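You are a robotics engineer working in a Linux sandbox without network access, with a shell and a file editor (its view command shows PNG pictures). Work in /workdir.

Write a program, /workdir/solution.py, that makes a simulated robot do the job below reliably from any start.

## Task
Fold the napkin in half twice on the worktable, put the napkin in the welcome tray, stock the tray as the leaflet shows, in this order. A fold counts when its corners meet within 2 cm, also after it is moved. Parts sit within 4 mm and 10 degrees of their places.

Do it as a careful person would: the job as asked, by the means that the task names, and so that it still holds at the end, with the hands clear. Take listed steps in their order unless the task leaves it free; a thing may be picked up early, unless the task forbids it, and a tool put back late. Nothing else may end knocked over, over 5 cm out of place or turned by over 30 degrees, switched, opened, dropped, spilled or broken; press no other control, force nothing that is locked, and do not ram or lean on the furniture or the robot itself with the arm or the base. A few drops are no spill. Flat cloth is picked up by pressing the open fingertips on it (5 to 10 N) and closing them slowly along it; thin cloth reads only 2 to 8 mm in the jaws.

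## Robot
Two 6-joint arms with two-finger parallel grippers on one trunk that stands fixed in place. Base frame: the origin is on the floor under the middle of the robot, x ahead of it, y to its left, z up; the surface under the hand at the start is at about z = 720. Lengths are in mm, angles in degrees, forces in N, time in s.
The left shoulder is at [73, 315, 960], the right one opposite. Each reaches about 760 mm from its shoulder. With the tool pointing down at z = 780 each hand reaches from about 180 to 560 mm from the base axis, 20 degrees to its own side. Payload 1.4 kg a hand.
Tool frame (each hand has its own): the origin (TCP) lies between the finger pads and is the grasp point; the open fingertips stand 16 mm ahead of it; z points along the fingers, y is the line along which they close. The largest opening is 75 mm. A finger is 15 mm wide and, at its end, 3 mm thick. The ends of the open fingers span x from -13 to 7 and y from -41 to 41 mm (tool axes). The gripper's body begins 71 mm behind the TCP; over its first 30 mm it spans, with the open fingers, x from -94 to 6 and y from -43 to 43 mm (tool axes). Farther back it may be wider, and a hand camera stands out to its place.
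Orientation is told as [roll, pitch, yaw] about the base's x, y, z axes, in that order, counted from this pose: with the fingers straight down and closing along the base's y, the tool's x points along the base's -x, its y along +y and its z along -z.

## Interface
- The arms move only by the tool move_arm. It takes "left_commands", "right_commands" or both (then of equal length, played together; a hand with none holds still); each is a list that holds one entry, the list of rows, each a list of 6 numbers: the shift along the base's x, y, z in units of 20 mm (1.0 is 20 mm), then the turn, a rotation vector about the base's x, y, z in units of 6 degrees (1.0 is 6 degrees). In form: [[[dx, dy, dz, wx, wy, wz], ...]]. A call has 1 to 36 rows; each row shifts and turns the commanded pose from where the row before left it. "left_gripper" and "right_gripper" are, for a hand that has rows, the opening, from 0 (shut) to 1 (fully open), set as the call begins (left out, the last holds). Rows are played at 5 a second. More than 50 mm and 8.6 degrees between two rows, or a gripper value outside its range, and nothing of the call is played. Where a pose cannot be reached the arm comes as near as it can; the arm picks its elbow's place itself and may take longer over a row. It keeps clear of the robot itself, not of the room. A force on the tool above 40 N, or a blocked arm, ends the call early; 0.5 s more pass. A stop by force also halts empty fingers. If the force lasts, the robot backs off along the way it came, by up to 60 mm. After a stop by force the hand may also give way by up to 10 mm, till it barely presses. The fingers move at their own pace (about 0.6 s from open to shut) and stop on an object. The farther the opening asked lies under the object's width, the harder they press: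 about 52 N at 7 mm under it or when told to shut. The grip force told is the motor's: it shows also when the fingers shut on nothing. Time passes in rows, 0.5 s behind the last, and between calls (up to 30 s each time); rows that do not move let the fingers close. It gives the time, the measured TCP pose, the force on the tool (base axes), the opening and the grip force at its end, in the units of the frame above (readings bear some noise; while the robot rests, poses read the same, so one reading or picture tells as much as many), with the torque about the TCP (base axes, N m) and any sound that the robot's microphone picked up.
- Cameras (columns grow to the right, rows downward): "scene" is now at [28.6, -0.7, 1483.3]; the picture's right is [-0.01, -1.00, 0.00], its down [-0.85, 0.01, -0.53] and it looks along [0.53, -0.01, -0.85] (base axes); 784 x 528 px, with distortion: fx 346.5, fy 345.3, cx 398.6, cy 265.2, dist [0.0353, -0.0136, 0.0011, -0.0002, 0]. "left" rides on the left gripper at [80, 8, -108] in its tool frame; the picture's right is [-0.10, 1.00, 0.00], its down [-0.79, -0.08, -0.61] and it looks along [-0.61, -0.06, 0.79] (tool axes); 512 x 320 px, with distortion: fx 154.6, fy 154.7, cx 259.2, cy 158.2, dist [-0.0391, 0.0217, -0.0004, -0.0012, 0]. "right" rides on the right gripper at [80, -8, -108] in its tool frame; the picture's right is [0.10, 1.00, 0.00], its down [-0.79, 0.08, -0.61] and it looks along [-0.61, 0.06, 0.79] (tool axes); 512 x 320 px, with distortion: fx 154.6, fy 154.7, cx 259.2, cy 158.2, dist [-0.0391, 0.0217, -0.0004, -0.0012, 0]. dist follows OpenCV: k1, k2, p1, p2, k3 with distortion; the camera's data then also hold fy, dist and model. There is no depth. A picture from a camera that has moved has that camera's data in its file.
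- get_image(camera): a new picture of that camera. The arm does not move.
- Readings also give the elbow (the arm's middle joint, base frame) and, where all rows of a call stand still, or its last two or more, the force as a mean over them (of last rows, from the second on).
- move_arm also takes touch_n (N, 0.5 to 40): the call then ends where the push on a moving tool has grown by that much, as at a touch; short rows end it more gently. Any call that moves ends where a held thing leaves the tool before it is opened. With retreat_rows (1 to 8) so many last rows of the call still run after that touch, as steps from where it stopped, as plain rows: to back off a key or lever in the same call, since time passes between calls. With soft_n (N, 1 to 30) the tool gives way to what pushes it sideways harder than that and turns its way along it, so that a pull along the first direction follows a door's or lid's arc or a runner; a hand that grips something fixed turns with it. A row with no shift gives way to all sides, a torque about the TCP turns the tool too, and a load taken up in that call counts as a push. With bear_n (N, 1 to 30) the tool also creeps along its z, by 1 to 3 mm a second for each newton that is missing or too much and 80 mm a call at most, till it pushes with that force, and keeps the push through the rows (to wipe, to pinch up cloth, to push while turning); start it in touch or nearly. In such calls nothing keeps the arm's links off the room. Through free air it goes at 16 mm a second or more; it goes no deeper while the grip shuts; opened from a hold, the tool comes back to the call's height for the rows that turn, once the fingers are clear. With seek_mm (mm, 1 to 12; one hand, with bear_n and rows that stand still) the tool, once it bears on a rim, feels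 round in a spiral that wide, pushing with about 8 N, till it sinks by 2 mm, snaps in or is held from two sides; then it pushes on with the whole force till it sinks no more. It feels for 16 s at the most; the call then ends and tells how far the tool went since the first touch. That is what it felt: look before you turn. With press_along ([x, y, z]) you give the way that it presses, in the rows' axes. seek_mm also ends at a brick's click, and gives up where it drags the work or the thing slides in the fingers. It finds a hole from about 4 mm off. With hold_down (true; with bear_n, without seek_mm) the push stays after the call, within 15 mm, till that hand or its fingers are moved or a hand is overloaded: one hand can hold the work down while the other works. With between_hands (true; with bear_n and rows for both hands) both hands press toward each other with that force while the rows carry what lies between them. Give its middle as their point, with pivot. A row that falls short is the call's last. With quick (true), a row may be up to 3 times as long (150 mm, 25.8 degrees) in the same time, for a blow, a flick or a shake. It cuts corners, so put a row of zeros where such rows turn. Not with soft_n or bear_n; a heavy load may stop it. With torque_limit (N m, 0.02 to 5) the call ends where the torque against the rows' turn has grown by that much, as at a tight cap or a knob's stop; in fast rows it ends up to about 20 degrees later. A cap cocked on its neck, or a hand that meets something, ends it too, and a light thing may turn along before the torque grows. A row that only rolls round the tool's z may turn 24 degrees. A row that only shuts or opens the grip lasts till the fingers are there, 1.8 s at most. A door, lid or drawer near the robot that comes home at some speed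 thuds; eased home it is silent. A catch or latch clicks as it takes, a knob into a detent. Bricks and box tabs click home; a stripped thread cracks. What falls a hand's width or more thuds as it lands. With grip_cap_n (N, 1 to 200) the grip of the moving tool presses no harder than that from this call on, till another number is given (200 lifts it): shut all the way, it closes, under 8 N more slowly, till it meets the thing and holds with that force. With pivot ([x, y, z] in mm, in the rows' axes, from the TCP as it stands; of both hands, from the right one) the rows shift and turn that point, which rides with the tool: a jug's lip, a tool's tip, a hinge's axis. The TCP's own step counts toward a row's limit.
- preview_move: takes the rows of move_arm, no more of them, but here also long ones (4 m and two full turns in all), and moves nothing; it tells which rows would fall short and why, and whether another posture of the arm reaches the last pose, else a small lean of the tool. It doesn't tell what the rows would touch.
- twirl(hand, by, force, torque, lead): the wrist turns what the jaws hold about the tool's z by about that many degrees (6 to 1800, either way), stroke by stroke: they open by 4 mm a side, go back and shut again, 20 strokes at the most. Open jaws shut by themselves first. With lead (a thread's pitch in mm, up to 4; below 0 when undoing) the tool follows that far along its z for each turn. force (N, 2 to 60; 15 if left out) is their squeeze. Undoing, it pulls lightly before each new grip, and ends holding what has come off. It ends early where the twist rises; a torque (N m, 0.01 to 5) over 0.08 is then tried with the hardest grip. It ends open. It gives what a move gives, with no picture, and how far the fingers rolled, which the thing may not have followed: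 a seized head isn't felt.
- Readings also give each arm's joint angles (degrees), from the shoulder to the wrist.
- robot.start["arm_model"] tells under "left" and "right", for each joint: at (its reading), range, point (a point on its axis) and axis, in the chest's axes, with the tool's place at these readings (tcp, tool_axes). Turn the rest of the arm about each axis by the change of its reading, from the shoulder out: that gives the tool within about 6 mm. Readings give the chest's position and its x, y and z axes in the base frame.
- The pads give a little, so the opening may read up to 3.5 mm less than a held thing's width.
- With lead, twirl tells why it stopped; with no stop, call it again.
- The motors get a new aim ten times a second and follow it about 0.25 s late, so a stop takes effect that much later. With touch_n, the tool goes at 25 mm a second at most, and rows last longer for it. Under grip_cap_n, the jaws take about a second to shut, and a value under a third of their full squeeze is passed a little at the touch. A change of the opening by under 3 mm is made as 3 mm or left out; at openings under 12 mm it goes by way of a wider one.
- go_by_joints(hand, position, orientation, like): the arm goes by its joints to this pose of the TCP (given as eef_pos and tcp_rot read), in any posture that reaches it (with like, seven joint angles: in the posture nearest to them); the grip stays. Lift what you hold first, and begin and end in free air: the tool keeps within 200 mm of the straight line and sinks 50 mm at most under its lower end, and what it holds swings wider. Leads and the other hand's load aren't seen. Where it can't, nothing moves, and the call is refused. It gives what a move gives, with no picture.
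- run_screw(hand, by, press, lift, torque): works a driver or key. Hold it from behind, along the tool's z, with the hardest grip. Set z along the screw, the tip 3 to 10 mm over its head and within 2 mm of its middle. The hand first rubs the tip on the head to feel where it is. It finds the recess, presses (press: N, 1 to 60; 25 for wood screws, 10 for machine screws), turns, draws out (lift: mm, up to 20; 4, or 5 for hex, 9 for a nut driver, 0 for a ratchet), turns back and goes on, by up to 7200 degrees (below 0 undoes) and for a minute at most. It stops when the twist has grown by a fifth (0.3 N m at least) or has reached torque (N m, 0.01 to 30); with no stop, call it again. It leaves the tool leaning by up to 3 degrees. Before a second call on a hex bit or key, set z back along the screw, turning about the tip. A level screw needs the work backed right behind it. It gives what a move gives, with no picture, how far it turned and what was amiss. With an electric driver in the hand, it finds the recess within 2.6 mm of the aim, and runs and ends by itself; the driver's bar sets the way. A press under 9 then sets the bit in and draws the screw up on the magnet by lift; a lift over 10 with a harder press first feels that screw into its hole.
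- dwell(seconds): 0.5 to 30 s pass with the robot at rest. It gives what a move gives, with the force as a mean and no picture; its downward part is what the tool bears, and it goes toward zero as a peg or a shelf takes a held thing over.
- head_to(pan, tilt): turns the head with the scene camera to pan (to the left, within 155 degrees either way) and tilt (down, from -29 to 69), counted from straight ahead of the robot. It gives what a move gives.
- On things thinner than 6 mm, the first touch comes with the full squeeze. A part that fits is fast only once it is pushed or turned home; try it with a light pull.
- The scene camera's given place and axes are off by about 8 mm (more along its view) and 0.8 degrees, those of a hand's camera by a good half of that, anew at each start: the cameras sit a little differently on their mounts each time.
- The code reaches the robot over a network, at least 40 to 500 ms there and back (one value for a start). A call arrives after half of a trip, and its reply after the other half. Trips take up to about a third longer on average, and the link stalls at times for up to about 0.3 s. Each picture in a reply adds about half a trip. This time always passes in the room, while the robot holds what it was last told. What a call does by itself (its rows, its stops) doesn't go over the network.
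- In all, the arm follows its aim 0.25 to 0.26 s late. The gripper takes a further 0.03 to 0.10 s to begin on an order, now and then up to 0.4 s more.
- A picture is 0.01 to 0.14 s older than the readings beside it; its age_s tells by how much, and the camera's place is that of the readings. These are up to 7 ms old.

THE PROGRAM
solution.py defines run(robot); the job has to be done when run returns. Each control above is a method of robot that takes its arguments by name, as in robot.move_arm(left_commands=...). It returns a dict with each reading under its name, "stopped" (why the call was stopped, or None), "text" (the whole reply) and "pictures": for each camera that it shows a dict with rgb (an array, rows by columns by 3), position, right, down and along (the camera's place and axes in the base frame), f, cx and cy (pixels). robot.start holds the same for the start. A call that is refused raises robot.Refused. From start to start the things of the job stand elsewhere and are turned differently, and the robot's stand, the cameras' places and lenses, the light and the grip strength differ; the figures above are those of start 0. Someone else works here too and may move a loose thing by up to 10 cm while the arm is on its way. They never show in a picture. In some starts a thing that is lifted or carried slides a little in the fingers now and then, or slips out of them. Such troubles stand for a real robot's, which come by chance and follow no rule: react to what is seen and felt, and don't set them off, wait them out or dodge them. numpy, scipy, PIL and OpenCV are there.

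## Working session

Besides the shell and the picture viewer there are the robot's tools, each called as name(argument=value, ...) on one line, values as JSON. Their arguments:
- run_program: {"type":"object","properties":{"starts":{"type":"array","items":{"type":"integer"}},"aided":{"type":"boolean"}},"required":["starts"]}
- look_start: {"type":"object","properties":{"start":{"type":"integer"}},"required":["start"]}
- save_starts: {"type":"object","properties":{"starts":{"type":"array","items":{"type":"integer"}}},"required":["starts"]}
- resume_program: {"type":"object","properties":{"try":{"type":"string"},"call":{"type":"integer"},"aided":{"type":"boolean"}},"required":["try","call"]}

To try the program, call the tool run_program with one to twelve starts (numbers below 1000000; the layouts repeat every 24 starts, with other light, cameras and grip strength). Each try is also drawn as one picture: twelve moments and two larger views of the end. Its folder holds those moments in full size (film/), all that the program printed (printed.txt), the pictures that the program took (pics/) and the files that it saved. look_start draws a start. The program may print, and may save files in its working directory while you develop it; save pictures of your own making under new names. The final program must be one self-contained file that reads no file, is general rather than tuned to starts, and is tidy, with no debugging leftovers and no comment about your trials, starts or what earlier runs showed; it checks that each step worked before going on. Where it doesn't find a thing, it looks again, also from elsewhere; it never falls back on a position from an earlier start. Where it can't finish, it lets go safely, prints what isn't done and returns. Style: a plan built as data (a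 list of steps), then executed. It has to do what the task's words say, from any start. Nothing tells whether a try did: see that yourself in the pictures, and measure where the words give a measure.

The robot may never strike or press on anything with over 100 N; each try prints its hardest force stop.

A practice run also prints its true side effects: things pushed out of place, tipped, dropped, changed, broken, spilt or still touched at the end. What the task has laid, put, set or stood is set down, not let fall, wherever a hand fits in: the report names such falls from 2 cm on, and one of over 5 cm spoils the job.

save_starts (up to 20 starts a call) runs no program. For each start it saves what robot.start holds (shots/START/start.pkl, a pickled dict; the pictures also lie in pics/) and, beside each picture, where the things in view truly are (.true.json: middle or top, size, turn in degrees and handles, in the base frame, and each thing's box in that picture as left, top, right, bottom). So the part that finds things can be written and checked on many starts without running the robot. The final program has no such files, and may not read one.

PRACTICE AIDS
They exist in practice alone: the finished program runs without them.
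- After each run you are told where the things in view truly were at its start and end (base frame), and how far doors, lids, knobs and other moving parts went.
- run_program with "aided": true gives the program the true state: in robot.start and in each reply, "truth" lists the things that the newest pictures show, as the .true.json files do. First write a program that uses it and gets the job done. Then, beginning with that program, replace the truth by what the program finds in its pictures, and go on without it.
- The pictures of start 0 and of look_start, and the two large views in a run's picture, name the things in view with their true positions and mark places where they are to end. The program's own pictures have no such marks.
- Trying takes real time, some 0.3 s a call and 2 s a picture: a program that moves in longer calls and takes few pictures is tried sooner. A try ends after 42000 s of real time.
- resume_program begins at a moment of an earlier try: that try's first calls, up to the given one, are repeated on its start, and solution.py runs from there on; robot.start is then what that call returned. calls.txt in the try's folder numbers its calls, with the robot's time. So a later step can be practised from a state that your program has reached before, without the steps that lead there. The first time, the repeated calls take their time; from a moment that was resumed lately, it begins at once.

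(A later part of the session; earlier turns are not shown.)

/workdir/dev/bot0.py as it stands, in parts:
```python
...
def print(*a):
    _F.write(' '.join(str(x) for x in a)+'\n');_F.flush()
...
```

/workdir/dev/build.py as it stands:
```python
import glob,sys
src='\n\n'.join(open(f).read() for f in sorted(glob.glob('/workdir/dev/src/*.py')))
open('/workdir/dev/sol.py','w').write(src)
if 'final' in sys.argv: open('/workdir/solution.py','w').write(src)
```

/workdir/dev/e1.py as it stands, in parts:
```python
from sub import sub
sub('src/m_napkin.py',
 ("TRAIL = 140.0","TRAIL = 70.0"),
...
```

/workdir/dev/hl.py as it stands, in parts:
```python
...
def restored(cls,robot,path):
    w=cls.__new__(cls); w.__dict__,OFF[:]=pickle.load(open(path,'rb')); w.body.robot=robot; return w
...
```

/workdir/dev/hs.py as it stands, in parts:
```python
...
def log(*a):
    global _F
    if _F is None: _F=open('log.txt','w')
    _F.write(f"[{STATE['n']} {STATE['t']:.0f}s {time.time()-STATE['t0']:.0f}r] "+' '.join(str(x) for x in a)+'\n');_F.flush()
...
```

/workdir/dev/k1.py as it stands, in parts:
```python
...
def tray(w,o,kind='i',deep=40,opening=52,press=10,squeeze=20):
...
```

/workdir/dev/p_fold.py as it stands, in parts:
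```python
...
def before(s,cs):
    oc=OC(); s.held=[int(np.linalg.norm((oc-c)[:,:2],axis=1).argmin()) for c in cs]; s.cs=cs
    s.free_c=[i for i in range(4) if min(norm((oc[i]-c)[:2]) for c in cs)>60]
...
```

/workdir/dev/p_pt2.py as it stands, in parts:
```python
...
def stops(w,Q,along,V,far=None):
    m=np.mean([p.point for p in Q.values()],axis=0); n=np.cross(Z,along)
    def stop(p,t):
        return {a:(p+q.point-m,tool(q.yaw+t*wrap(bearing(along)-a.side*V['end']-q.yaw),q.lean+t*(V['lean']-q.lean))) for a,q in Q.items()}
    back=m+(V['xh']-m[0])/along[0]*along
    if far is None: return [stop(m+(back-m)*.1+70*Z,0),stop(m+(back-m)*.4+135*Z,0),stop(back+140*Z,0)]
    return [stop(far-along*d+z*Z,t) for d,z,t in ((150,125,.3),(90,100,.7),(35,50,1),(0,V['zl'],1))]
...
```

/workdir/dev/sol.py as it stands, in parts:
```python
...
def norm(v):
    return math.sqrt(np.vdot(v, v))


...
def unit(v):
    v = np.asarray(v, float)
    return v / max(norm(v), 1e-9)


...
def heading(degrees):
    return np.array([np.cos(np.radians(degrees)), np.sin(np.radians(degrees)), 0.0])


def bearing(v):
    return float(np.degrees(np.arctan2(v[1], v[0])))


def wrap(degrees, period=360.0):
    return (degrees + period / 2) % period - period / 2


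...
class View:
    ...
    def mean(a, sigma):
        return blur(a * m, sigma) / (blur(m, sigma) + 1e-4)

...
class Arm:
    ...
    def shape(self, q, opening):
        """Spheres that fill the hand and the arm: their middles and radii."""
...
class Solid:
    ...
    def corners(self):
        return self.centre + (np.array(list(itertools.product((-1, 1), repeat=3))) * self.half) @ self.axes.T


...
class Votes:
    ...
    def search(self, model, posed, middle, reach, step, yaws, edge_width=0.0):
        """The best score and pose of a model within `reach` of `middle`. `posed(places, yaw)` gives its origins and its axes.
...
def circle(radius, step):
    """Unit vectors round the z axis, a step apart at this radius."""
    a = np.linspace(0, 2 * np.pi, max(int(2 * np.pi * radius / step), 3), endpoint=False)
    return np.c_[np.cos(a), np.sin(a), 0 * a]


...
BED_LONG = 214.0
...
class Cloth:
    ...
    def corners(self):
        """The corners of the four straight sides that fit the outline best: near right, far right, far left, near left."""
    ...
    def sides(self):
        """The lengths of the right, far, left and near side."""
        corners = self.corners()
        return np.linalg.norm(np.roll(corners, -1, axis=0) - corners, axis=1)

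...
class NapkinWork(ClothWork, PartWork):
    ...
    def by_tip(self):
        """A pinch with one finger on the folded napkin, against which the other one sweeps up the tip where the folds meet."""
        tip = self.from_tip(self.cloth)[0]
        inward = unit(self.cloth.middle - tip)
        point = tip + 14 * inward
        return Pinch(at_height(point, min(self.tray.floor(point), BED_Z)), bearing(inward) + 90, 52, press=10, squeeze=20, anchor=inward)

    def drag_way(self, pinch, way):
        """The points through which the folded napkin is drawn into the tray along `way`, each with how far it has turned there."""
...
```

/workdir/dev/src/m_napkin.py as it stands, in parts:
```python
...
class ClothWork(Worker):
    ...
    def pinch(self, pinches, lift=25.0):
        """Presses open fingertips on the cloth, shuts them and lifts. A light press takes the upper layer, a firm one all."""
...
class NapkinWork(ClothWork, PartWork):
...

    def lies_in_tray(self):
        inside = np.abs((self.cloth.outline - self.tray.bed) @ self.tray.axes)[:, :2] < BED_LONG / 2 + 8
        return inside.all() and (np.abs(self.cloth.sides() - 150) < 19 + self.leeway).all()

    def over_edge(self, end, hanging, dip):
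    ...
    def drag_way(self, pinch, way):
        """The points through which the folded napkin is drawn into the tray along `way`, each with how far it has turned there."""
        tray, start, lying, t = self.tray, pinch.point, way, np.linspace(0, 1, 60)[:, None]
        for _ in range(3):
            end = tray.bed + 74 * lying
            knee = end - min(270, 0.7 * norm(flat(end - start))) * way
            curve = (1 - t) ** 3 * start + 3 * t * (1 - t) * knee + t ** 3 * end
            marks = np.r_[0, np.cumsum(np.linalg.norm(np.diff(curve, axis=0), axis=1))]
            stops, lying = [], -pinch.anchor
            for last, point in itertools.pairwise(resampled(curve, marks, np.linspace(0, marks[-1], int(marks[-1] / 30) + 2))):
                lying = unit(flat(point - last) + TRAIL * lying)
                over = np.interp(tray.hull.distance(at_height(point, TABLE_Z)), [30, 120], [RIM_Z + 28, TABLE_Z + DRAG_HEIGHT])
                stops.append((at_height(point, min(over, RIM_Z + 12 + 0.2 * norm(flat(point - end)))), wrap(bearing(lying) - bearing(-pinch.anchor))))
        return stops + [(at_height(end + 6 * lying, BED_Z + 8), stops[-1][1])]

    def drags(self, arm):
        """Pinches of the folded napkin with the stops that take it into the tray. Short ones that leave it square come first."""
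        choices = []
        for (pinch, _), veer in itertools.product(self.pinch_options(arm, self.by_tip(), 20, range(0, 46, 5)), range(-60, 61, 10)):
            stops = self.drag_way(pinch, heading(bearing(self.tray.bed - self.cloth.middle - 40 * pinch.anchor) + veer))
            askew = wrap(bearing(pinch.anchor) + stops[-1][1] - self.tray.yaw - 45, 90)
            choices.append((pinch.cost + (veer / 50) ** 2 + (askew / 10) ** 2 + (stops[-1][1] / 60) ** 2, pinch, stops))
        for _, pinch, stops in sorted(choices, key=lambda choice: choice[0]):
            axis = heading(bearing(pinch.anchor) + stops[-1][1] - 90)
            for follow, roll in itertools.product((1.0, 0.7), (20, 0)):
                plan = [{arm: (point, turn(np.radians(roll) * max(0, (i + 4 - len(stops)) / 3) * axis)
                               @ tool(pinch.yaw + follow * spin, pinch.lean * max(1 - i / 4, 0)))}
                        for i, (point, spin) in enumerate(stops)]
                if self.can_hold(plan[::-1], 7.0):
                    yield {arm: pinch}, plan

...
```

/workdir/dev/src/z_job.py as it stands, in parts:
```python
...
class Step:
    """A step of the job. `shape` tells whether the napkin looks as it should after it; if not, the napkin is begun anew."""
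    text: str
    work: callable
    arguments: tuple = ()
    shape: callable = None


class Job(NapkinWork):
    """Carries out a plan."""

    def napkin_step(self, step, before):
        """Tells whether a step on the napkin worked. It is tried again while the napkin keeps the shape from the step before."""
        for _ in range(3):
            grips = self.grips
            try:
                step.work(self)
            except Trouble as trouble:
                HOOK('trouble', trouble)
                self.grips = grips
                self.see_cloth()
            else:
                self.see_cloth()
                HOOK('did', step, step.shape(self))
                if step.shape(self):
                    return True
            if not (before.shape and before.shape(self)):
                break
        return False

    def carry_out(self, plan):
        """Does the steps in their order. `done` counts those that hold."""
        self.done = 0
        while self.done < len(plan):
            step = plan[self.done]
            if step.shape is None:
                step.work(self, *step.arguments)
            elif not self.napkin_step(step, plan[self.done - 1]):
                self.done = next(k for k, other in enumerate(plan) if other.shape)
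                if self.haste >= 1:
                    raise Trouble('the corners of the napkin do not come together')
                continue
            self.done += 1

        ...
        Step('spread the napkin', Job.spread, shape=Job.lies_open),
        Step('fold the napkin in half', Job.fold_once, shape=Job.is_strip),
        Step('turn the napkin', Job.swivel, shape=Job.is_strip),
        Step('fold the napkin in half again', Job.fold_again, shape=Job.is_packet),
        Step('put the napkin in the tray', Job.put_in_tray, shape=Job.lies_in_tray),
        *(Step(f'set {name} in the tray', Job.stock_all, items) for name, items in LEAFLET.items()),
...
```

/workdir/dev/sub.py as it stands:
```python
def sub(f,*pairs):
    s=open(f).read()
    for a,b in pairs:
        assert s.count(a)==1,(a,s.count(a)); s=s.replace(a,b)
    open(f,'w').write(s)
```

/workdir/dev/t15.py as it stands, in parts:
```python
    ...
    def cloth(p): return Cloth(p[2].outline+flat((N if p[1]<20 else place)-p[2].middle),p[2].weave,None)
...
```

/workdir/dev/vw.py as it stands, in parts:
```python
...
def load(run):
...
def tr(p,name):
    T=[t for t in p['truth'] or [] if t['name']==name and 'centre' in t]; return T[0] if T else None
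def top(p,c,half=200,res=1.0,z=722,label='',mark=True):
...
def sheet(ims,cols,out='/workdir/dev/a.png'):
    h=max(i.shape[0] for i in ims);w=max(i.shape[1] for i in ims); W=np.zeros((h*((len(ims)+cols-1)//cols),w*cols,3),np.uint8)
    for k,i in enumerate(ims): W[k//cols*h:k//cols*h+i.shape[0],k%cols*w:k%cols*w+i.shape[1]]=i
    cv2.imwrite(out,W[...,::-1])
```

```bash
cd /workdir/dev; cat t231.py | cut -c1-220; cat t229.py | cut -c1-240; cat vw.py | cut -c1-200; cat src/g_cloth.py
```

```text
from vw import *
import hl,os,re
np.set_printoptions(precision=0,suppress=True); ims=[]
for d in sorted(glob.glob('/workdir/runs/122_*')+glob.glob('/workdir/runs/13[12]_*')):
    L=open(d+'/log.txt').read()
    if not re.search('DID put_in_tray|RES tray',L): continue
    P=load(os.path.basename(d)); S=[p for p in P if p['tag']=='scene' and p.get('cloth') is not None]
    for i,p in enumerate(S):
        if p.get('what')!='put_in_tray': continue
        g=p['grips'][0]; K=p['cloth'].corners(); k=np.linalg.norm(K-g,axis=1).argmin(); u=unit(K[k]-K[k-2]); t=p['tray']
        F=[f for f in glob.glob(d+'/put_in_tray_*.pkl') if 0<p['n']-int(f.split('_')[-1][:-4])<40]
        op=[m for m in re.findall(r"\[(\d+) .*grip right ([\d.]+) ([\d.]+)N",L) if p['n']-16<int(m[0])<p['n']]
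        print(d[-4:],p['n'],f'tip beyond nib {(K[k]-g)@u:.0f} heading {bearing(u):.0f} askew {wrap(bearing(u)-t.yaw-45,90):.0f} mid',(p['cloth'].middle-t.bed)@t.axes,op)
        im=top(p,t.bed+[0,110,0],250,1.3,726,label=d[-4:])
        if F:
            w=hl.restored(Job,None,F[0]); pin,plan=next(w.drags(w.right)); pts=np.array([s[w.right][0] for s in plan]); print('   way',bearing(pts[-3]-pts[-5]).__round__(),'pred',round(bearing(pts[-1]-t.bed)),'start',rou
            c=t.bed+[0,110,0]
            for k in pts: cv2.circle(im,(int((c[1]+250-k[1])/1.3),int((c[0]+250-k[0])/1.3)),2,(0,160,0),-1)
        ims.append(im)
sheet(ims,4)
"""all packets with measures -> /tmp/pk.pkl"""
from vw import *
import hl,os
from multiprocessing import Pool
def one(r):
    out=[]
    try: P=load(r)
    except Exception: return out
    S=[p for p in P if p['tag']=='scene' and p.get('cloth') is not None and tr(p,'napkin') and 'own_corners' in tr(p,'napkin')]
    def M(p,order):
        w=Job.__new__(Job); w.cloth=Cloth(**{k:getattr(p['cloth'],k,None) for k in('outline','weave','points','redness')}); C=np.array(tr(p,'napkin')['own_corners']); K=w.cloth.corners()
        w.grips=[2*K.mean(0)-C.mean(0)] if order is NapkinWork.from_tip else p.get('grips',[]); return w.measures(order)
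    def G(p): C=np.array(tr(p,'napkin')['own_corners']); return [norm(C[i]-C[j]) for i,j in ((0,1),(2,3),(1,2),(3,0),(0,2),(1,3))]
    for i,p in enumerate(S):
        if p.get('what')!='fold_again' or p['cloth'].area>.4*NAPKIN**2: continue
        st=next((q for q in S[:i][::-1] if q.get('what')=='swivel'),None); nx=next((q for q in S[i+1:] if q.get('what')),None); nx=nx if nx and nx['what']=='put_in_tray' else None
        out.append(dict(r=r,n=p['n'],m=M(p,NapkinWork.from_tip),g=G(p),area=p['cloth'].area,st=st and M(st,NapkinWork.in_order),sg=st and sorted(G(st))[1],t=nx and M(nx,NapkinWork.from_tip),tg=nx and G(nx),tn=nx and nx['n'],ins=nx and ((nx[
    return out
if __name__=='__main__':
    with Pool(2) as Q: A=sum(Q.map(one,[os.path.basename(d) for n in sys.argv[1:] for d in glob.glob(f'/workdir/runs/{n}_*')]),[])
    pickle.dump(A,open('/tmp/pk.pkl','wb')); I=lambda a:' '.join(f'{v:3.0f}' for v in a)
    for x in sorted(A,key=lambda x:max(*np.abs(x['m'][0]-149),x['m'][1][2])):
        s=max(*np.abs(x['m'][0]-149),x['m'][1][2])
        if s<15 or max(x['g'])<21: print(f"{x['r'][:3]}.{x['r'][-3:]} {s:4.1f} g{max(x['g']):3.0f}/{max(x['g'][:4]):2.0f} s",I(x['m'][0]-149),'b',I(x['m'][1]),f"a{x['area']**.5:.0f}",*(['| st',I(x['st'][0]-[145,288,145,291]),'b',I(x['st'][1
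    print(len(A),BED_LONG,TRAY_HALF)
import sys,pickle,glob; sys.path.insert(0,'/workdir/dev')
from sol import *
def load(run):
    d=glob.glob(f'/workdir/runs/{run}')[0]; F=glob.glob(d+'/pics.pkl') or sorted(glob.glob(d+'/pics.part.*'))
    P=pickle.loads(b''.join(open(f,'rb').read() for f in F))
    import os
    calls=[int(l.split()[0]) for l in open(d+'/calls.txt') if 'get_image' in l]
    files=sorted((f for f in os.listdir(d+'/pics') if f.endswith('png') and not f.startswith('000')),key=lambda f:int(f.split('_')[0])); M=dict(zip(calls,files))
    if len(files)<len(calls): c=calls[-len(files):]; o=c[1]-int(P[0]['view'].file.split('_')[0]); M={k-o:f for k,f in zip(c,files)}
    for p in P:
        if p['view'].rgb is None:
            f=M[int(p['view'].file.split('_')[0])]; assert f.split('_')[1]==p['view'].file.split('_')[1]; p['view'].file=f
            v=p['view']; del v.rgb; v.__class__=Lazy; v.dir=d
            if p.get('hand') is not None and p['hand'].ndim==1: p['hand']=np.unpackbits(p['hand']).reshape(320,512)>0
    return P
class Lazy(View):
    def rgb(s): return np.ascontiguousarray(cv2.imread(s.dir+'/pics/'+s.file)[...,::-1])
def tr(p,name):
    T=[t for t in p['truth'] or [] if t['name']==name and 'centre' in t]; return T[0] if T else None
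def top(p,c,half=200,res=1.0,z=722,label='',mark=True):
    s=np.arange(half,-half,-res); x,y=np.meshgrid(c[0]+s,c[1]+s,indexing='ij'); v=p['view']
    P=np.stack([x,y,np.full(x.shape,z)],-1); uv=v.project(P)
    im=cv2.remap(v.rgb,uv[...,0].astype('f4'),uv[...,1].astype('f4'),cv2.INTER_CUBIC)
    t=tr(p,'napkin')
    if t and mark:
        for i,k in enumerate(t['own_corners']):
            k=v.p+(np.array(k)-v.p)*(z-v.p[2])/(k[2]-v.p[2]); q=(int((c[1]+half-k[1])/res),int((c[0]+half-k[0])/res))
            cv2.circle(im,q,3,(0,0,255),-1); cv2.putText(im,str(i),(q[0]+5,q[1]),0,.5,(0,0,255),1)
    cv2.putText(im,label,(3,14),0,.5,(0,90,0),2); return im
def sheet(ims,cols,out='/workdir/dev/a.png'):
    h=max(i.shape[0] for i in ims);w=max(i.shape[1] for i in ims); W=np.zeros((h*((len(ims)+cols-1)//cols),w*cols,3),np.uint8)
    for k,i in enumerate(ims): W[k//cols*h:k//cols*h+i.shape[0],k%cols*w:k%cols*w+i.shape[1]]=i
    cv2.imwrite(out,W[...,::-1])
# ---------------------------------------------------------------- seeing the napkin

NAPKIN = 291.5
CHECK = 27.3


@dataclass
class Bend:
    """A convex bend of an outline: its point, the ways along the outline from it, and its angle."""
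    point: np.ndarray
    ahead: np.ndarray
    behind: np.ndarray
    angle: float
    index: int

    @property
    def inward(self):
        return heading(bearing(self.ahead) + self.angle / 2)

    @property
    def hold(self):
        """Where to pinch it, and the hand's yaw."""
        inset = np.clip(19 / np.tan(np.radians(self.angle / 2)), 15, 38)
        return self.point + inset * self.inward, bearing(self.inward)


@dataclass
class Cloth:
    """The napkin's outline on the table, counter-clockwise, a point every two millimetres.

    `weave` holds, for each point, four times the direction of the checks beside it as a complex number.
    `redness` is the pattern at the `points` inside the outline.
    """
    outline: np.ndarray
    weave: np.ndarray
    points: np.ndarray
    redness: np.ndarray

    def phase(self, point, across):
        """How far a point lies beyond the middle of the nearest red stripe, counted along `across`."""
        d = self.points - point
        weights = np.exp(-(d @ across / 20) ** 2 / 2 - (d @ np.cross(Z, across) / 25) ** 2 / 2)
        return -np.angle((weights * self.redness) @ np.exp(2j * np.pi * (d @ across) / CHECK)) * CHECK / (2 * np.pi)

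    def on_border(self, points, across):
        """The points moved along `across` onto the nearest border between a red and a white stripe."""
        phases = np.array([self.phase(point, across) for point in points])
        border = np.sign(np.sin(2 * np.pi * phases / CHECK).sum()) * CHECK / 4
        return [point + wrap(border - phase, CHECK) * across for point, phase in zip(points, phases)]

    @property
    def area(self):
        return cv2.contourArea(self.outline[:, :2].astype(np.float32))

    @property
    def middle(self):
        m = cv2.moments(self.outline[:, :2].astype(np.float32))
        return np.array([m['m10'] / m['m00'], m['m01'] / m['m00'], TABLE_Z])

    def corners(self):
        """The corners of the four straight sides that fit the outline best: near right, far right, far left, near left."""
        box = cv2.boxPoints(cv2.minAreaRect(self.outline[:, :2].astype(np.float32))).astype(float)
        box = np.c_[box, np.full(4, TABLE_Z)]
        box = box[np.argsort([bearing(p - box.mean(0)) for p in box])]
        sides, tangents = [], np.roll(self.outline, -2, axis=0) - np.roll(self.outline, 2, axis=0)
        for a, b in zip(box, np.roll(box, -1, axis=0)):
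            u = unit(b - a)
            n = np.cross(Z, u)
            s, d = (self.outline - a) @ u, (self.outline - a) @ n
            near = (np.abs(s / norm(b - a) - 0.5) < 0.42) & (d < 0.4 * np.abs((box - a) @ n).max()) & (tangents @ u > 6.5)
            slope, offset = np.polyfit(s[near], d[near], 1) if near.sum() > 5 else (0, 0)
            sides.append((a + offset * n, u + slope * n))
        return np.array([p + u * np.linalg.lstsq(np.c_[u, -v], q - p, rcond=None)[0][0]
                         for (p, u), (q, v) in zip(sides[-1:] + sides[:-1], sides)])

    def sides(self):
        """The lengths of the right, far, left and near side."""
        corners = self.corners()
        return np.linalg.norm(np.roll(corners, -1, axis=0) - corners, axis=1)

    def chord(self, side, share):
        """The point of the outline at a share of a side's length, and the one across from it."""
        a, b, c, d = np.roll(self.corners(), -side, axis=0)
        return [min(self.outline, key=lambda point: norm(point - end)) for end in (a + share * (b - a), d + share * (c - d))]

    def bends(self):
        n = 14
        ahead, behind = (np.roll(self.outline, k, axis=0) - self.outline for k in (-n, n))
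        angles = np.degrees(np.arctan2(np.cross(ahead, behind)[:, 2], (ahead * behind).sum(1))) % 360
        bends = []
        for i in np.flatnonzero((angles == ndimage.minimum_filter1d(angles, 2 * n + 1, mode='wrap')) & (angles < 165)):
            sides = [self.outline.take(i + way * np.arange(4, 24), axis=0, mode='wrap') for way in (1, -1)]
            u, v = (unit(side[10:].mean(0) - side[:10].mean(0)) for side in sides)
            along = np.linalg.lstsq(np.c_[u, -v], sides[1].mean(0) - sides[0].mean(0), rcond=None)[0][0]
            tip = sides[0].mean(0) + along * u - self.outline[i]
            bends.append(Bend(self.outline[i] + unit(tip) * min(norm(tip), 6), u, v, (bearing(v) - bearing(u)) % 360, i))
        return [bend for bend in bends if bend.angle < 165]

    def alignment(self, indices, way):
        """How well the checks beside these points of the outline follow a direction, from -1 to 1."""
        return (self.weave.take(indices, mode='wrap') * np.exp(-4j * np.radians(bearing(way)))).real.mean()

    def squareness(self, bend):
        """How much a bend looks like one of the napkin's own corners, from 0 to 1."""
        steps = np.arange(4, 24)
        aligned = min(self.alignment(bend.index + steps, bend.ahead), self.alignment(bend.index - steps, bend.behind))
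        return np.clip(aligned / 0.6, 0, 1) * np.clip((35 - abs(bend.angle - 88)) / 20, 0, 1)

    def hems(self):
        """Stretches of the outline between two bends as (merit, start, end). Long, straight ones along the checks are best."""
        found = []
        for a, b in itertools.permutations(self.bends(), 2):
            chord = b.point - a.point
            part = np.arange(a.index, a.index + (b.index - a.index) % len(self.outline)) % len(self.outline)
            if 110 < norm(chord) < 1.25 * NAPKIN and 2 * len(part) < 1.5 * norm(chord):
                off = np.abs((self.outline[part] - a.point) @ np.cross(Z, unit(chord)))
                merit = norm(chord) * (0.3 + 0.7 * self.alignment(part, chord)) - 2.5 * off.mean()
                merit += sum(50 * self.squareness(bend) - 0.4 * max(bend.angle - 100, 0) for bend in (a, b))
                found.append((merit - 3 * max(norm(chord) - NAPKIN - 14, 0), a, b))
        return sorted(found, key=lambda hem: -hem[0])

    def far_sides(self):
        """For a heap: pairs of bends, far enough apart for two hands, as (merit, right, left). The farthest are best."""
        return [(2 * (a.point[0] + b.point[0]), a, b) for a, b in itertools.permutations(self.bends(), 2)
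                if b.point[1] - a.point[1] > 105]


def stripe_phase(view, hidden_by, point, across):
    """How far a point of flat cloth lies beyond the middle of the nearest red stripe in a hand's picture."""
    s, d = np.meshgrid(np.arange(-1.5 * CHECK, 1.5 * CHECK + 0.1, 0.5), np.arange(-14, 15.0))
    uv = view.project(point + s[..., None] * across + d[..., None] * np.cross(Z, across))
    L, shown = logs(sample(view.rgb, uv)), sample(hidden_by.astype(np.float32), uv) < 0.01
    waves = np.stack([np.ones_like(s), np.cos(2 * np.pi * s / CHECK), np.sin(2 * np.pi * s / CHECK)], -1)
    _, cos, sin = np.linalg.lstsq(waves[shown], (L[..., 0] - L[..., 1])[shown], rcond=None)[0]
    HOOK('stripes', math.hypot(cos, sin), sample(view.rgb, uv) * shown[..., None], view)
    if math.hypot(cos, sin) < 0.03:
        raise Trouble('the napkin is not where it was seen')
    return -math.atan2(sin, cos) * CHECK / (2 * np.pi)


def find_cloth(view, table, ignored, height):
    """The largest patch of red and white checks on the table, outside the `ignored` cells; None if there is none."""
    points = table.points + (height - TABLE_Z) * Z
    uv = view.project(points)
    L = logs(sample(view.rgb.astype(np.float32), uv))
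    red, yellow = blur(L[..., 0] - L[..., 1], 0.5), blur(L[..., 1] - L[..., 2], 0.6)
    wood = table.known & view.shows(uv)
    paler = np.median(yellow[wood]) - yellow
    pale = (paler > 0.165) & (L.max(-1) > 3.7) & view.shows(uv) & ~ignored
    checks = shrink(pale & (red > np.median(red[wood]) + 0.3), 1)
    count, labels, stats, _ = cv2.connectedComponentsWithStats(shrink(grow(pale & grow(checks, 15), 1), 2).astype(np.uint8))
    if count < 2 or stats[1:, 4].max() * CELL ** 2 < 6000:
        return None
    core = ndimage.binary_fill_holes(grow(labels == 1 + stats[1:, 4].argmax(), 2) & pale)
    around = grow(core, 12) & ~grow(core, 6) & ~pale & ~ignored
    white = shrink(core, 1) & (red < local_mean(red, shrink(core, 1), 6))
    level = local_mean(yellow, around, 8)
    share = (level - yellow) / np.maximum(level - local_mean(yellow, white, 6), 0.1)
    mask = ndimage.binary_fill_holes(shrink(core, 2) | grow(core, 5) & (share > 0.5) & ~ignored)
    mask = grow(shrink(mask, 1), 1)
    fine = cv2.resize(blur(mask, 0.8), None, fx=2, fy=2) > 0.5
    contour = max(cv2.findContours(fine.astype(np.uint8), cv2.RETR_EXTERNAL, cv2.CHAIN_APPROX_NONE)[0], key=len)[:, 0]
    line = table.low + (contour[:, ::-1] - 0.5) * CELL / 2
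    line = ndimage.gaussian_filter1d(line, 1.5, axis=0, mode='wrap')
    if cv2.contourArea(line.astype(np.float32), True) < 0:
        line = line[::-1]
    marks = np.r_[0, np.cumsum(np.linalg.norm(np.diff(line, axis=0), axis=1))]
    line = resampled(line, marks, np.arange(0, marks[-1], 2))
    cells = tuple(np.clip((line - table.low) / CELL, 0, np.array(mask.shape) - 1).astype(int).T)
    inner = shrink(mask, 1)
    pattern = (red - local_mean(red, inner, 5)) * inner
    ways, power = np.arange(0, 180, 15), []
    for way in ways:
        phase = points @ heading(way) * 2 * np.pi / CHECK
        power.append(blur(blur(pattern * np.cos(phase), 6) ** 2 + blur(pattern * np.sin(phase), 6) ** 2, 4)[cells])
    weave = np.exp(4j * np.radians(ways)) @ power / (np.sum(power, axis=0) + 1e-9)
    weave /= np.abs(weave) + 0.15
    return Cloth(np.c_[line, np.full(len(line), TABLE_Z)], weave, table.points[inner], pattern[inner])
```

```bash
cd /workdir/dev; cat > t233.py <<'EOF'
"""corner moves in the tray step, by layer"""
from vw import *
import hl,os,re
np.set_printoptions(precision=0,suppress=True); ims=[]
def frame(p):
    C=np.array(tr(p,'napkin')['own_corners']); K=p['cloth'].corners(); k=np.linalg.norm(K-C.mean(0),axis=1).argmin(); u=unit(K[k]-K[k-2])
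    return (C-C.mean(0)*[1,1,0]-[0,0,720])@np.c_[u,np.cross(Z,u),Z], norm(K[k]-K[k-2]),norm(K[k-1]-K[k-3])
for d in sorted(sum((glob.glob(f'/workdir/runs/{n}_*') for n in sys.argv[1:]),[])):
    L=open(d+'/log.txt').read()
    if not re.search('DID put_in_tray|RES tray',L): continue
    P=load(os.path.basename(d)); S=[p for p in P if p['tag']=='scene' and p.get('cloth') is not None and tr(p,'napkin')]
    for i,p in enumerate(S):
        if p.get('what')!='put_in_tray': continue
        q=next(q for q in S[:i][::-1] if q.get('what')=='fold_again')
        (A,*a),(B,*b)=frame(q),frame(p); o=np.argsort(-A[:,2]); g=lambda C:max(norm(x-y) for x in C for y in C)
        print(d[-4:],p['n'],f'gap {g(A):.0f}->{g(B):.0f} diag',np.array(a),np.array(b),'top..bottom',' '.join(f'{A[k]}>{B[k]}'.replace('.','').replace('  ',' ') for k in o))
        ims+=[top(q,q['cloth'].middle,130,1.,724,label=f'{d[-4:]} {g(A):.0f}'),top(p,p['tray'].bed,130,1.,729,label=f'{g(B):.0f}')]
sheet(ims,6)
EOF
python t233.py 122 131 132
```

```text
1061 180 gap 46->46 diag [226. 203.] [231. 203.] top..bottom [ -4 -23  3]>[ 2 -21 10] [ 6 21 1]>[ 3 16 16] [-11 -20  1]>[ -2 -19  8] [ 9 21 1]>[-3 24 12]
1063 234 gap 17->14 diag [223. 198.] [221. 209.] top..bottom [-0 7 5]>[-2 2 12] [4 2 4]>[ 1 -2 10] [ 1 -9 2]>[ 5 -5 8] [-5 0 1]>[-5 5 7]
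1183 229 gap 18->11 diag [207. 212.] [209. 219.] top..bottom [-0 2 18]>[-6 1 29] [ 3 -4 4]>[ 2 1 25] [3 5 1]>[ 5 3 25] [-5 -3 1]>[-1 -5 22]
1183 495 gap 16->25 diag [211. 211.] [216. 219.] top..bottom [3 4 8]>[-4 5 16] [ -1 -11  4]>[ 5 -14 11] [0 5 4]>[-1 9 11] [-2 2 1]>[0 0 7]
1207 255 gap 27->25 diag [213. 211.] [217. 211.] top..bottom [4 5 2]>[ 1 1 25] [0 8 1]>[ 2 7 22] [3 7 1]>[ 3 7 24] [ -7 -19  1]>[ -6 -15 28]
```

View /workdir/dev/a.png

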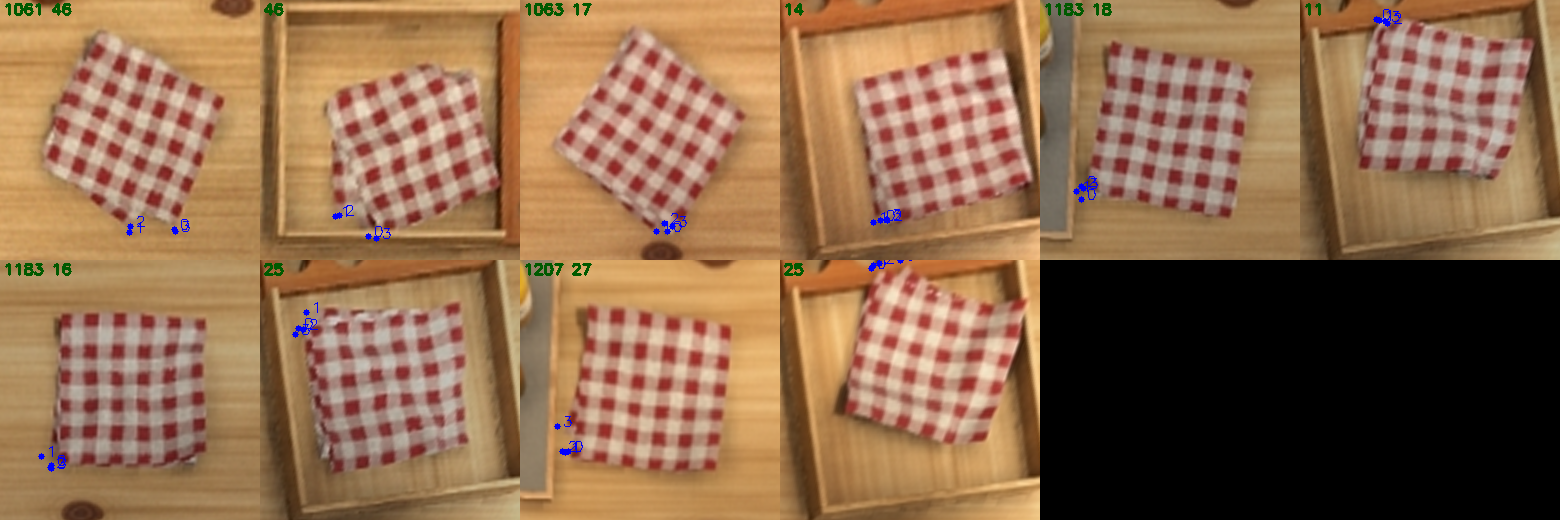

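```bash
cd /workdir/dev; cat > e3.py <<'EOF'
from sub import sub
sub('src/m_napkin.py',
 ("""    def lies_in_tray(self):
        inside = np.abs((self.cloth.outline - self.tray.bed) @ self.tray.axes)[:, :2] < BED_LONG / 2 + 8
        return inside.all() and (np.abs(self.cloth.sides() - 150) < 19 + self.leeway).all()
""","""    def stays_folded(self):
        return (np.abs(self.cloth.sides() - 150) < 19 + self.leeway).all()

    def lies_in_tray(self):
        return (np.abs((self.cloth.outline - self.tray.bed) @ self.tray.axes)[:, :2] < BED_LONG / 2 + 8).all() and self.stays_folded()
"""))
sub('src/z_job.py',
 ('''    """A step of the job. `shape` tells whether the napkin looks as it should after it; if not, the napkin is begun anew."""
''','''    """A step of the job.

    `shape` tells whether the napkin looks as it should after it. If not, the step is tried again while the napkin
    has the shape that it `needs`; after that the napkin is begun anew.
    """
'''),
 ("    shape: callable = None\n","    shape: callable = None\n    needs: callable = None\n"),
 ('''    def napkin_step(self, step, before):
        """Tells whether a step on the napkin worked. It is tried again while the napkin keeps the shape from the step before."""
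        for _ in range(3):''','''    def napkin_step(self, step):
        """Does a step on the napkin and tells whether it worked."""
        for _ in range(4):'''),
 ("if not (before.shape and before.shape(self)):","if not (step.needs and step.needs(self)):"),
 ("self.napkin_step(step, plan[self.done - 1])","self.napkin_step(step)"),
 ("Job.fold_once, shape=Job.is_strip)","Job.fold_once, needs=Job.lies_open, shape=Job.is_strip)"),
 ("Job.swivel, shape=Job.is_strip)","Job.swivel, needs=Job.is_strip, shape=Job.is_strip)"),
 ("Job.fold_again, shape=Job.is_packet)","Job.fold_again, needs=Job.is_strip, shape=Job.is_packet)"),
 ("Job.put_in_tray, shape=Job.lies_in_tray)","Job.put_in_tray, needs=Job.stays_folded, shape=Job.lies_in_tray)"))
EOF
python e3.py; python build.py; cat > t234.py <<'EOF'
"""plans for the stored packets: first drag, and a second one from where they ended"""
from vw import *
import hl,os,re
np.set_printoptions(precision=0,suppress=True); ims=[]
for d in sorted(glob.glob('/workdir/runs/13[12]_*')):
    L=open(d+'/log.txt').read()
    if not re.search('DID put_in_tray|RES tray',L): continue
    P=load(os.path.basename(d)); S=[p for p in P if p['tag']=='scene' and p.get('cloth') is not None]
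    for i,p in enumerate(S):
        if p.get('what')!='put_in_tray': continue
        F=[f for f in glob.glob(d+'/put_in_tray_*.pkl') if 0<p['n']-int(f.split('_')[-1][:-4])<40]
        w=hl.restored(Job,None,F[0]); t=p['tray']; c=t.bed+[0,110,0]
        for second in (0,1):
            if second: w.cloth=p['cloth']; w.grips=p['grips']
            im=top(p if second else S[i-1],c,250,1.3,726,label=d[-4:]); r=next(w.drags(w.right),None)
            if r:
                pin,plan=r; pts=np.array([pin[w.right].point]+[s[w.right][0] for s in plan]); print(d[-4:],second,'lean',pin[w.right].lean,'pred',round(bearing(pts[-1]-t.bed)),'askew',round(wrap(bearing(pts[-1]-t.bed)-t.yaw-45,90)),pts[:,2]-720)
                for k in pts: cv2.circle(im,(int((c[1]+250-k[1])/1.3),int((c[0]+250-k[0])/1.3)),2,(0,160,0),-1)
            else: print(d[-4:],second,None)
            ims.append(im)
sheet(ims,4)
EOF
python t234.py
```

```text
1183 0 lean 10 pred -38 askew -1 [ 0. 14. 14. 14. 14. 14. 14. 14. 15. 25. 36. 47. 56. 56. 56. 56. 56. 56. 56. 51. 46. 40. 14.]
1183 1 lean 5 pred 155 askew 12 [ 6. 56. 51. 46. 40. 14.]
1183 0 lean 0 pred -37 askew 0 [ 0. 14. 14. 14. 21. 30. 39. 49. 56. 56. 56. 56. 56. 56. 56. 52. 46. 40. 14.]
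1183 1 lean 10 pred -125 askew 2 [ 6. 40. 14.]
1207 0 lean 10 pred -38 askew -1 [ 0. 14. 14. 14. 14. 14. 14. 14. 19. 30. 41. 53. 56. 56. 56. 56. 56. 56. 52. 46. 40. 14.]
1207 1 lean 0 pred 150 askew 7 [ 6. 56. 55. 51. 45. 40. 14.]
```

View /workdir/dev/a.png

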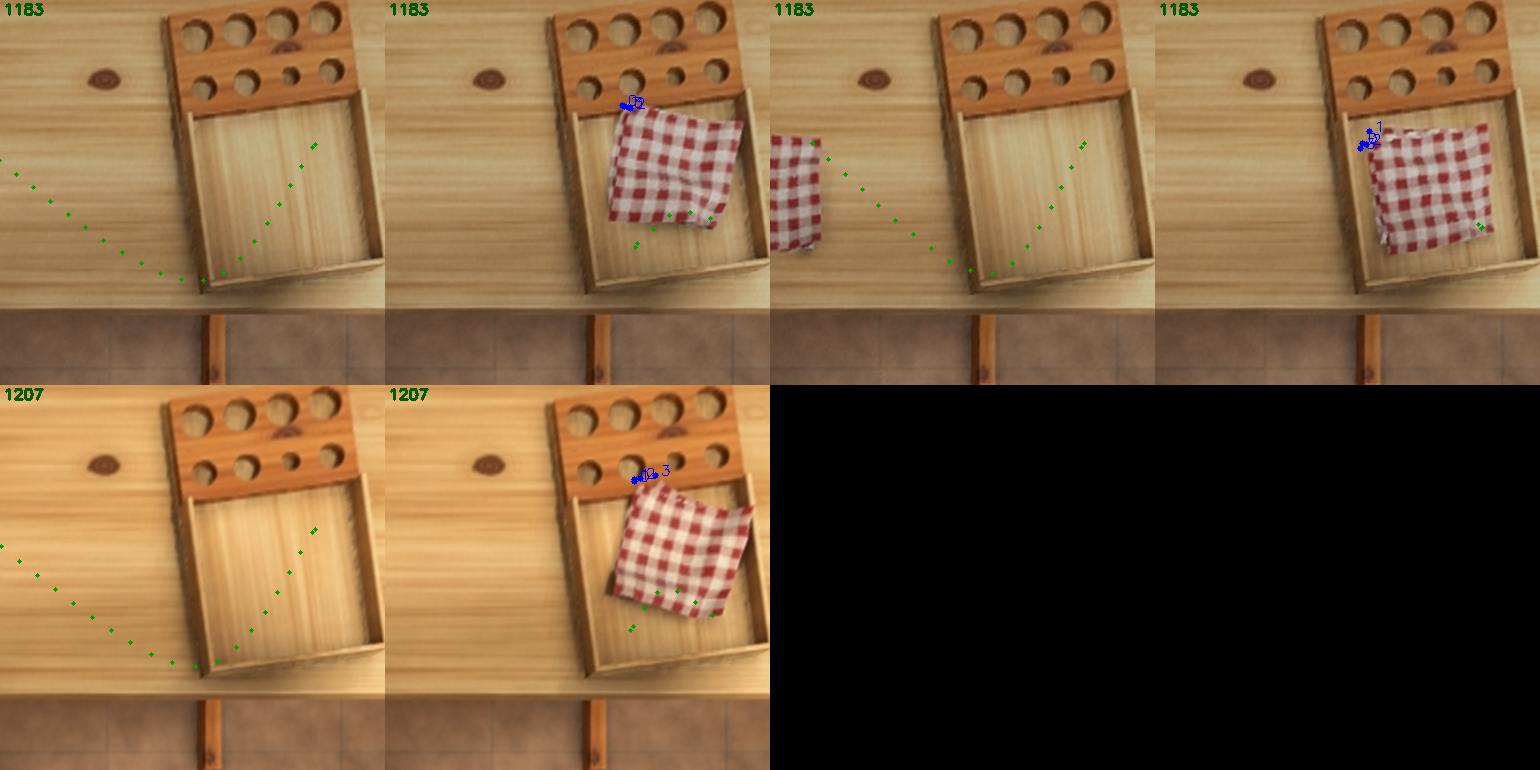

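```bash
cd /workdir/dev; cat > e4.py <<'EOF'
from sub import sub
sub('src/m_napkin.py',
 ("""            choices.append((pinch.cost + (veer / 50) ** 2 + (askew / 10) ** 2 + (stops[-1][1] / 60) ** 2, pinch, stops))
""","""            turning = norm(np.diff([0] + [spin for _, spin in stops]))
            choices.append((pinch.cost + (veer / 50) ** 2 + (askew / 12) ** 2 + (turning / 22) ** 2, pinch, stops))
"""))
EOF
python e4.py; python build.py; python t234.py
```

```text
1183 0 lean 10 pred -126 askew 1 [ 0. 14. 14. 14. 14. 14. 20. 34. 47. 56. 56. 56. 56. 56. 56. 56. 51. 46. 40. 14.]
1183 1 lean 5 pred 155 askew 12 [ 6. 56. 51. 46. 40. 14.]
1183 0 lean 0 pred -122 askew 5 [ 0. 14. 14. 26. 40. 54. 56. 56. 56. 56. 56. 56. 52. 46. 40. 14.]
1183 1 lean 10 pred -125 askew 2 [ 6. 40. 14.]
1207 0 lean 10 pred -126 askew 1 [ 0. 14. 14. 14. 14. 14. 20. 34. 47. 56. 56. 56. 56. 56. 56. 56. 51. 46. 40. 14.]
1207 1 lean 0 pred 147 askew 4 [ 6. 56. 55. 51. 45. 40. 14.]
```

```bash
cd /workdir/dev; cat > e5.py <<'EOF'
from sub import sub
sub('src/m_napkin.py',
 ("""        tray, start, lying, t = self.tray, pinch.point, way, np.linspace(0, 1, 60)[:, None]
        for _ in range(3):
            end = tray.bed + 64 * lying""".replace('64','74'),"""        tray, start, t = self.tray, pinch.point + pinch.opening / 2 * pinch.anchor, np.linspace(0, 1, 60)[:, None]
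        aim = lying = way
        for _ in range(3):
            aim = unit(aim + lying)
            end = tray.bed + 74 * aim"""))
EOF
python e5.py; python build.py; python t234.py
```

```text
1183 0 lean 10 pred -127 askew 0 [ 0. 14. 14. 14. 14. 14. 14. 27. 41. 54. 56. 56. 56. 56. 56. 56. 52. 46. 40. 14.]
1183 1 lean 5 pred -131 askew -4 [ 6. 44. 40. 14.]
1183 0 lean 0 pred -123 askew 4 [ 0. 14. 14. 15. 28. 42. 55. 56. 56. 56. 56. 56. 56. 52. 46. 40. 14.]
1183 1 lean 10 pred -125 askew 3 [ 6. 40. 14.]
1207 0 lean 10 pred -127 askew 1 [ 0. 14. 14. 14. 14. 14. 14. 27. 41. 54. 56. 56. 56. 56. 56. 56. 52. 46. 40. 14.]
1207 1 lean 0 pred 147 askew 4 [ 6. 56. 51. 46. 40. 14.]
```

```bash
cd /workdir/dev; cat > e6.py <<'EOF'
from sub import sub
sub('src/m_napkin.py',
 ("""            turning = norm(np.diff([0] + [spin for _, spin in stops]))
            choices.append((pinch.cost + (veer / 50) ** 2 + (askew / 12) ** 2 + (turning / 22) ** 2, pinch, stops))
""","""            turning = norm(np.diff([0] + [spin for _, spin in stops]))
            backward = (stops[0][0] - pinch.point) @ pinch.anchor > pinch.opening / 2
            choices.append((pinch.cost + (veer / 50) ** 2 + (askew / 14) ** 2 + (turning / 20) ** 2 + 4 * backward, pinch, stops))
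"""))
EOF
python e6.py; python build.py; python t234.py; cat mn.py | cut -c1-250 | head -60
```

```text
1183 0 lean 10 pred -127 askew 0 [ 0. 14. 14. 14. 14. 14. 14. 27. 41. 54. 56. 56. 56. 56. 56. 56. 52. 46. 40. 14.]
1183 1 lean 5 pred -131 askew -4 [ 6. 44. 40. 14.]
1183 0 lean 0 pred -123 askew 4 [ 0. 14. 14. 15. 28. 42. 55. 56. 56. 56. 56. 56. 56. 52. 46. 40. 14.]
1183 1 lean 10 pred -125 askew 3 [ 6. 40. 14.]
1207 0 lean 10 pred -127 askew 1 [ 0. 14. 14. 14. 14. 14. 14. 27. 41. 54. 56. 56. 56. 56. 56. 56. 52. 46. 40. 14.]
1207 1 lean 0 pred 147 askew 4 [ 6. 56. 51. 46. 40. 14.]
"""mock run of the napkin steps on the stored head pictures"""
from mp import *
def rect(end,way,long,wide):
    n=np.cross(Z,way); k=np.array([end-long*way-wide/2*n,end-wide/2*n,end+wide/2*n,end-long*way+wide/2*n,end-long*way-wide/2*n]); k[:,2]=720
    m=np.r_[0,np.cumsum(np.linalg.norm(np.diff(k,axis=0),axis=1))]; o=resampled(k,m,np.arange(0,m[-1],2))
    s,t=np.meshgrid(np.arange(-long,0,2.),np.arange(-wide/2,wide/2,2.)); s,t=s.ravel(),t.ravel(); P=at_height(end,720)+s[:,None]*way+t[:,None]*n
    return Cloth(o,np.full(len(o),np.exp(4j*np.radians(bearing(way)))),P,np.sin(2*np.pi*(s+long/2)/CHECK)+np.sin(2*np.pi*t/CHECK))
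def diamond(end,way): u=heading(bearing(way)+45); return rect(end-80*way+74*u,u,148,148)
def ypl(R): a=Rotation.from_matrix(R@DOWN.T).as_euler('xyz',degrees=True); return np.array([a[2],-a[1],a[0]])
def one(n):
    t0=time.time()
    class J(Job):
        def lay(s,lay):
            m.held=1.5; m.cur=None; super().lay(lay); end=lay.slope[-1]; way=unit(flat(end-lay.slope[-2])); ex=next(iter(lay.pinches.values())).exact; s.note.append(f'lay{len(lay.pinches)}{"e"*ex}@{end[:2]}')
            if not ex: s.cloth=rect(end+8*way,way,288,289) if len(lay.pinches)==2 else rect(end,way,230,200)
            elif s.layers==1: s.cloth=rect(end+5*way,way,143,288)
            else:
                s.cloth=rect(end+20*way,way,148,148); s.note.append(str([p.lean for p in lay.pinches.values()]))
        def swivel(s):
            super().swivel(); c=np.mean([nib_of(a.pose) for a in s.arms],axis=0); d=flat(s.grips[0]-c); s.cloth=rect(at_height(c,720)+72*unit(d),unit(d),143,288); s.note.append(f'swivel {bearing(d):.0f}')
        def put_in_tray(s):
            m.held=5; P,plan=next(s.drags(s.right),(None,None)); super().put_in_tray(); way=unit(flat(s.grips[0]-s.tray.bed)); s.cloth=diamond(s.tray.bed+80*way,way); p=P[s.right]; s.note.append(f'tray lean {p.lean} way {bearing(way):.0f} askew {wrap
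    w,m=made(n,J)
    def hook(tag,*a):
        if tag=='trouble':
            w.note.append('!'+str(a[0]))
            if len(w.note)>14: raise KeyboardInterrupt
        if tag=='did' and not a[1]: w.note.append('NO '+a[0].text)
    sol.HOOK=hook
    try: w.carry_out([replace(st,work=getattr(J,st.work.__name__)) for st in PLAN[1:7]]) 
    except (Trouble,KeyboardInterrupt) as e: w.note.append('FAIL '+str(e))
    except Exception: w.note.append(traceback.format_exc()[-500:])
    return f'{n}: cpu {time.time()-t0:.0f} '+' | '.join(w.note)+' '+m.report()
if __name__=='__main__':
    with Pool(2) as P:
        for r in P.imap(one,[int(a) for a in sys.argv[1:]] or sorted(H)): print(r[:700],flush=True)
```

```bash
cd /workdir/dev; cat > t235.py <<'EOF'
from vw import *
import hl,os,re
np.set_printoptions(precision=0,suppress=True,linewidth=200)
d='/workdir/runs/132_start1207'; P=load(os.path.basename(d)); p=[p for p in P if p.get('what')=='put_in_tray'][0]
w=hl.restored(Job,None,glob.glob(d+'/put_in_tray_*.pkl')[0]); w.cloth=p['cloth']; w.grips=p['grips']; pinch=w.by_tip(); print(pinch.point-w.tray.bed,bearing(-pinch.anchor),w.cloth.middle-w.tray.bed)
for veer in range(-60,61,20):
    way=heading(bearing(w.tray.bed-w.cloth.middle-40*pinch.anchor)+veer); s=w.drag_way(pinch,way); print(veer,round(bearing(way)),[((a-w.tray.bed)[:2].round().tolist(),round(b)) for a,b in s])
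EOF
python t235.py
```

```text
[-49. -66.   0.] -151.2082259267609 [ 32. -21.  -6.]
-60 118 [([-20.0, -26.0], -23), ([-25.0, 2.0], -44), ([-38.0, 28.0], -58), ([-51.0, 53.0], -67), ([-56.0, 57.0], -67)]
-40 138 [([-18.0, -27.0], -21), ([-22.0, 1.0], -43), ([-41.0, 22.0], -52), ([-62.0, 41.0], -58), ([-67.0, 44.0], -58)]
-20 158 [([-19.0, -27.0], -22), ([-20.0, 1.0], -43), ([-43.0, 16.0], -49), ([-69.0, 27.0], -50), ([-75.0, 29.0], -50)]
0 178 [([-23.0, -27.0], -21), ([-24.0, -1.0], -43), ([-47.0, 10.0], -46), ([-73.0, 11.0], -42), ([-79.0, 12.0], -42)]
20 -162 [([-28.0, -30.0], -20), ([-31.0, -6.0], -39), ([-51.0, 1.0], -41), ([-74.0, -5.0], -34), ([-80.0, -5.0], -34)]
40 -142 [([-34.0, -28.0], -22), ([-48.0, -8.0], -37), ([-70.0, -23.0], -26), ([-76.0, -23.0], -26)]
60 -122 [([-42.0, -28.0], -22), ([-63.0, -40.0], -17), ([-68.0, -41.0], -17)]
```

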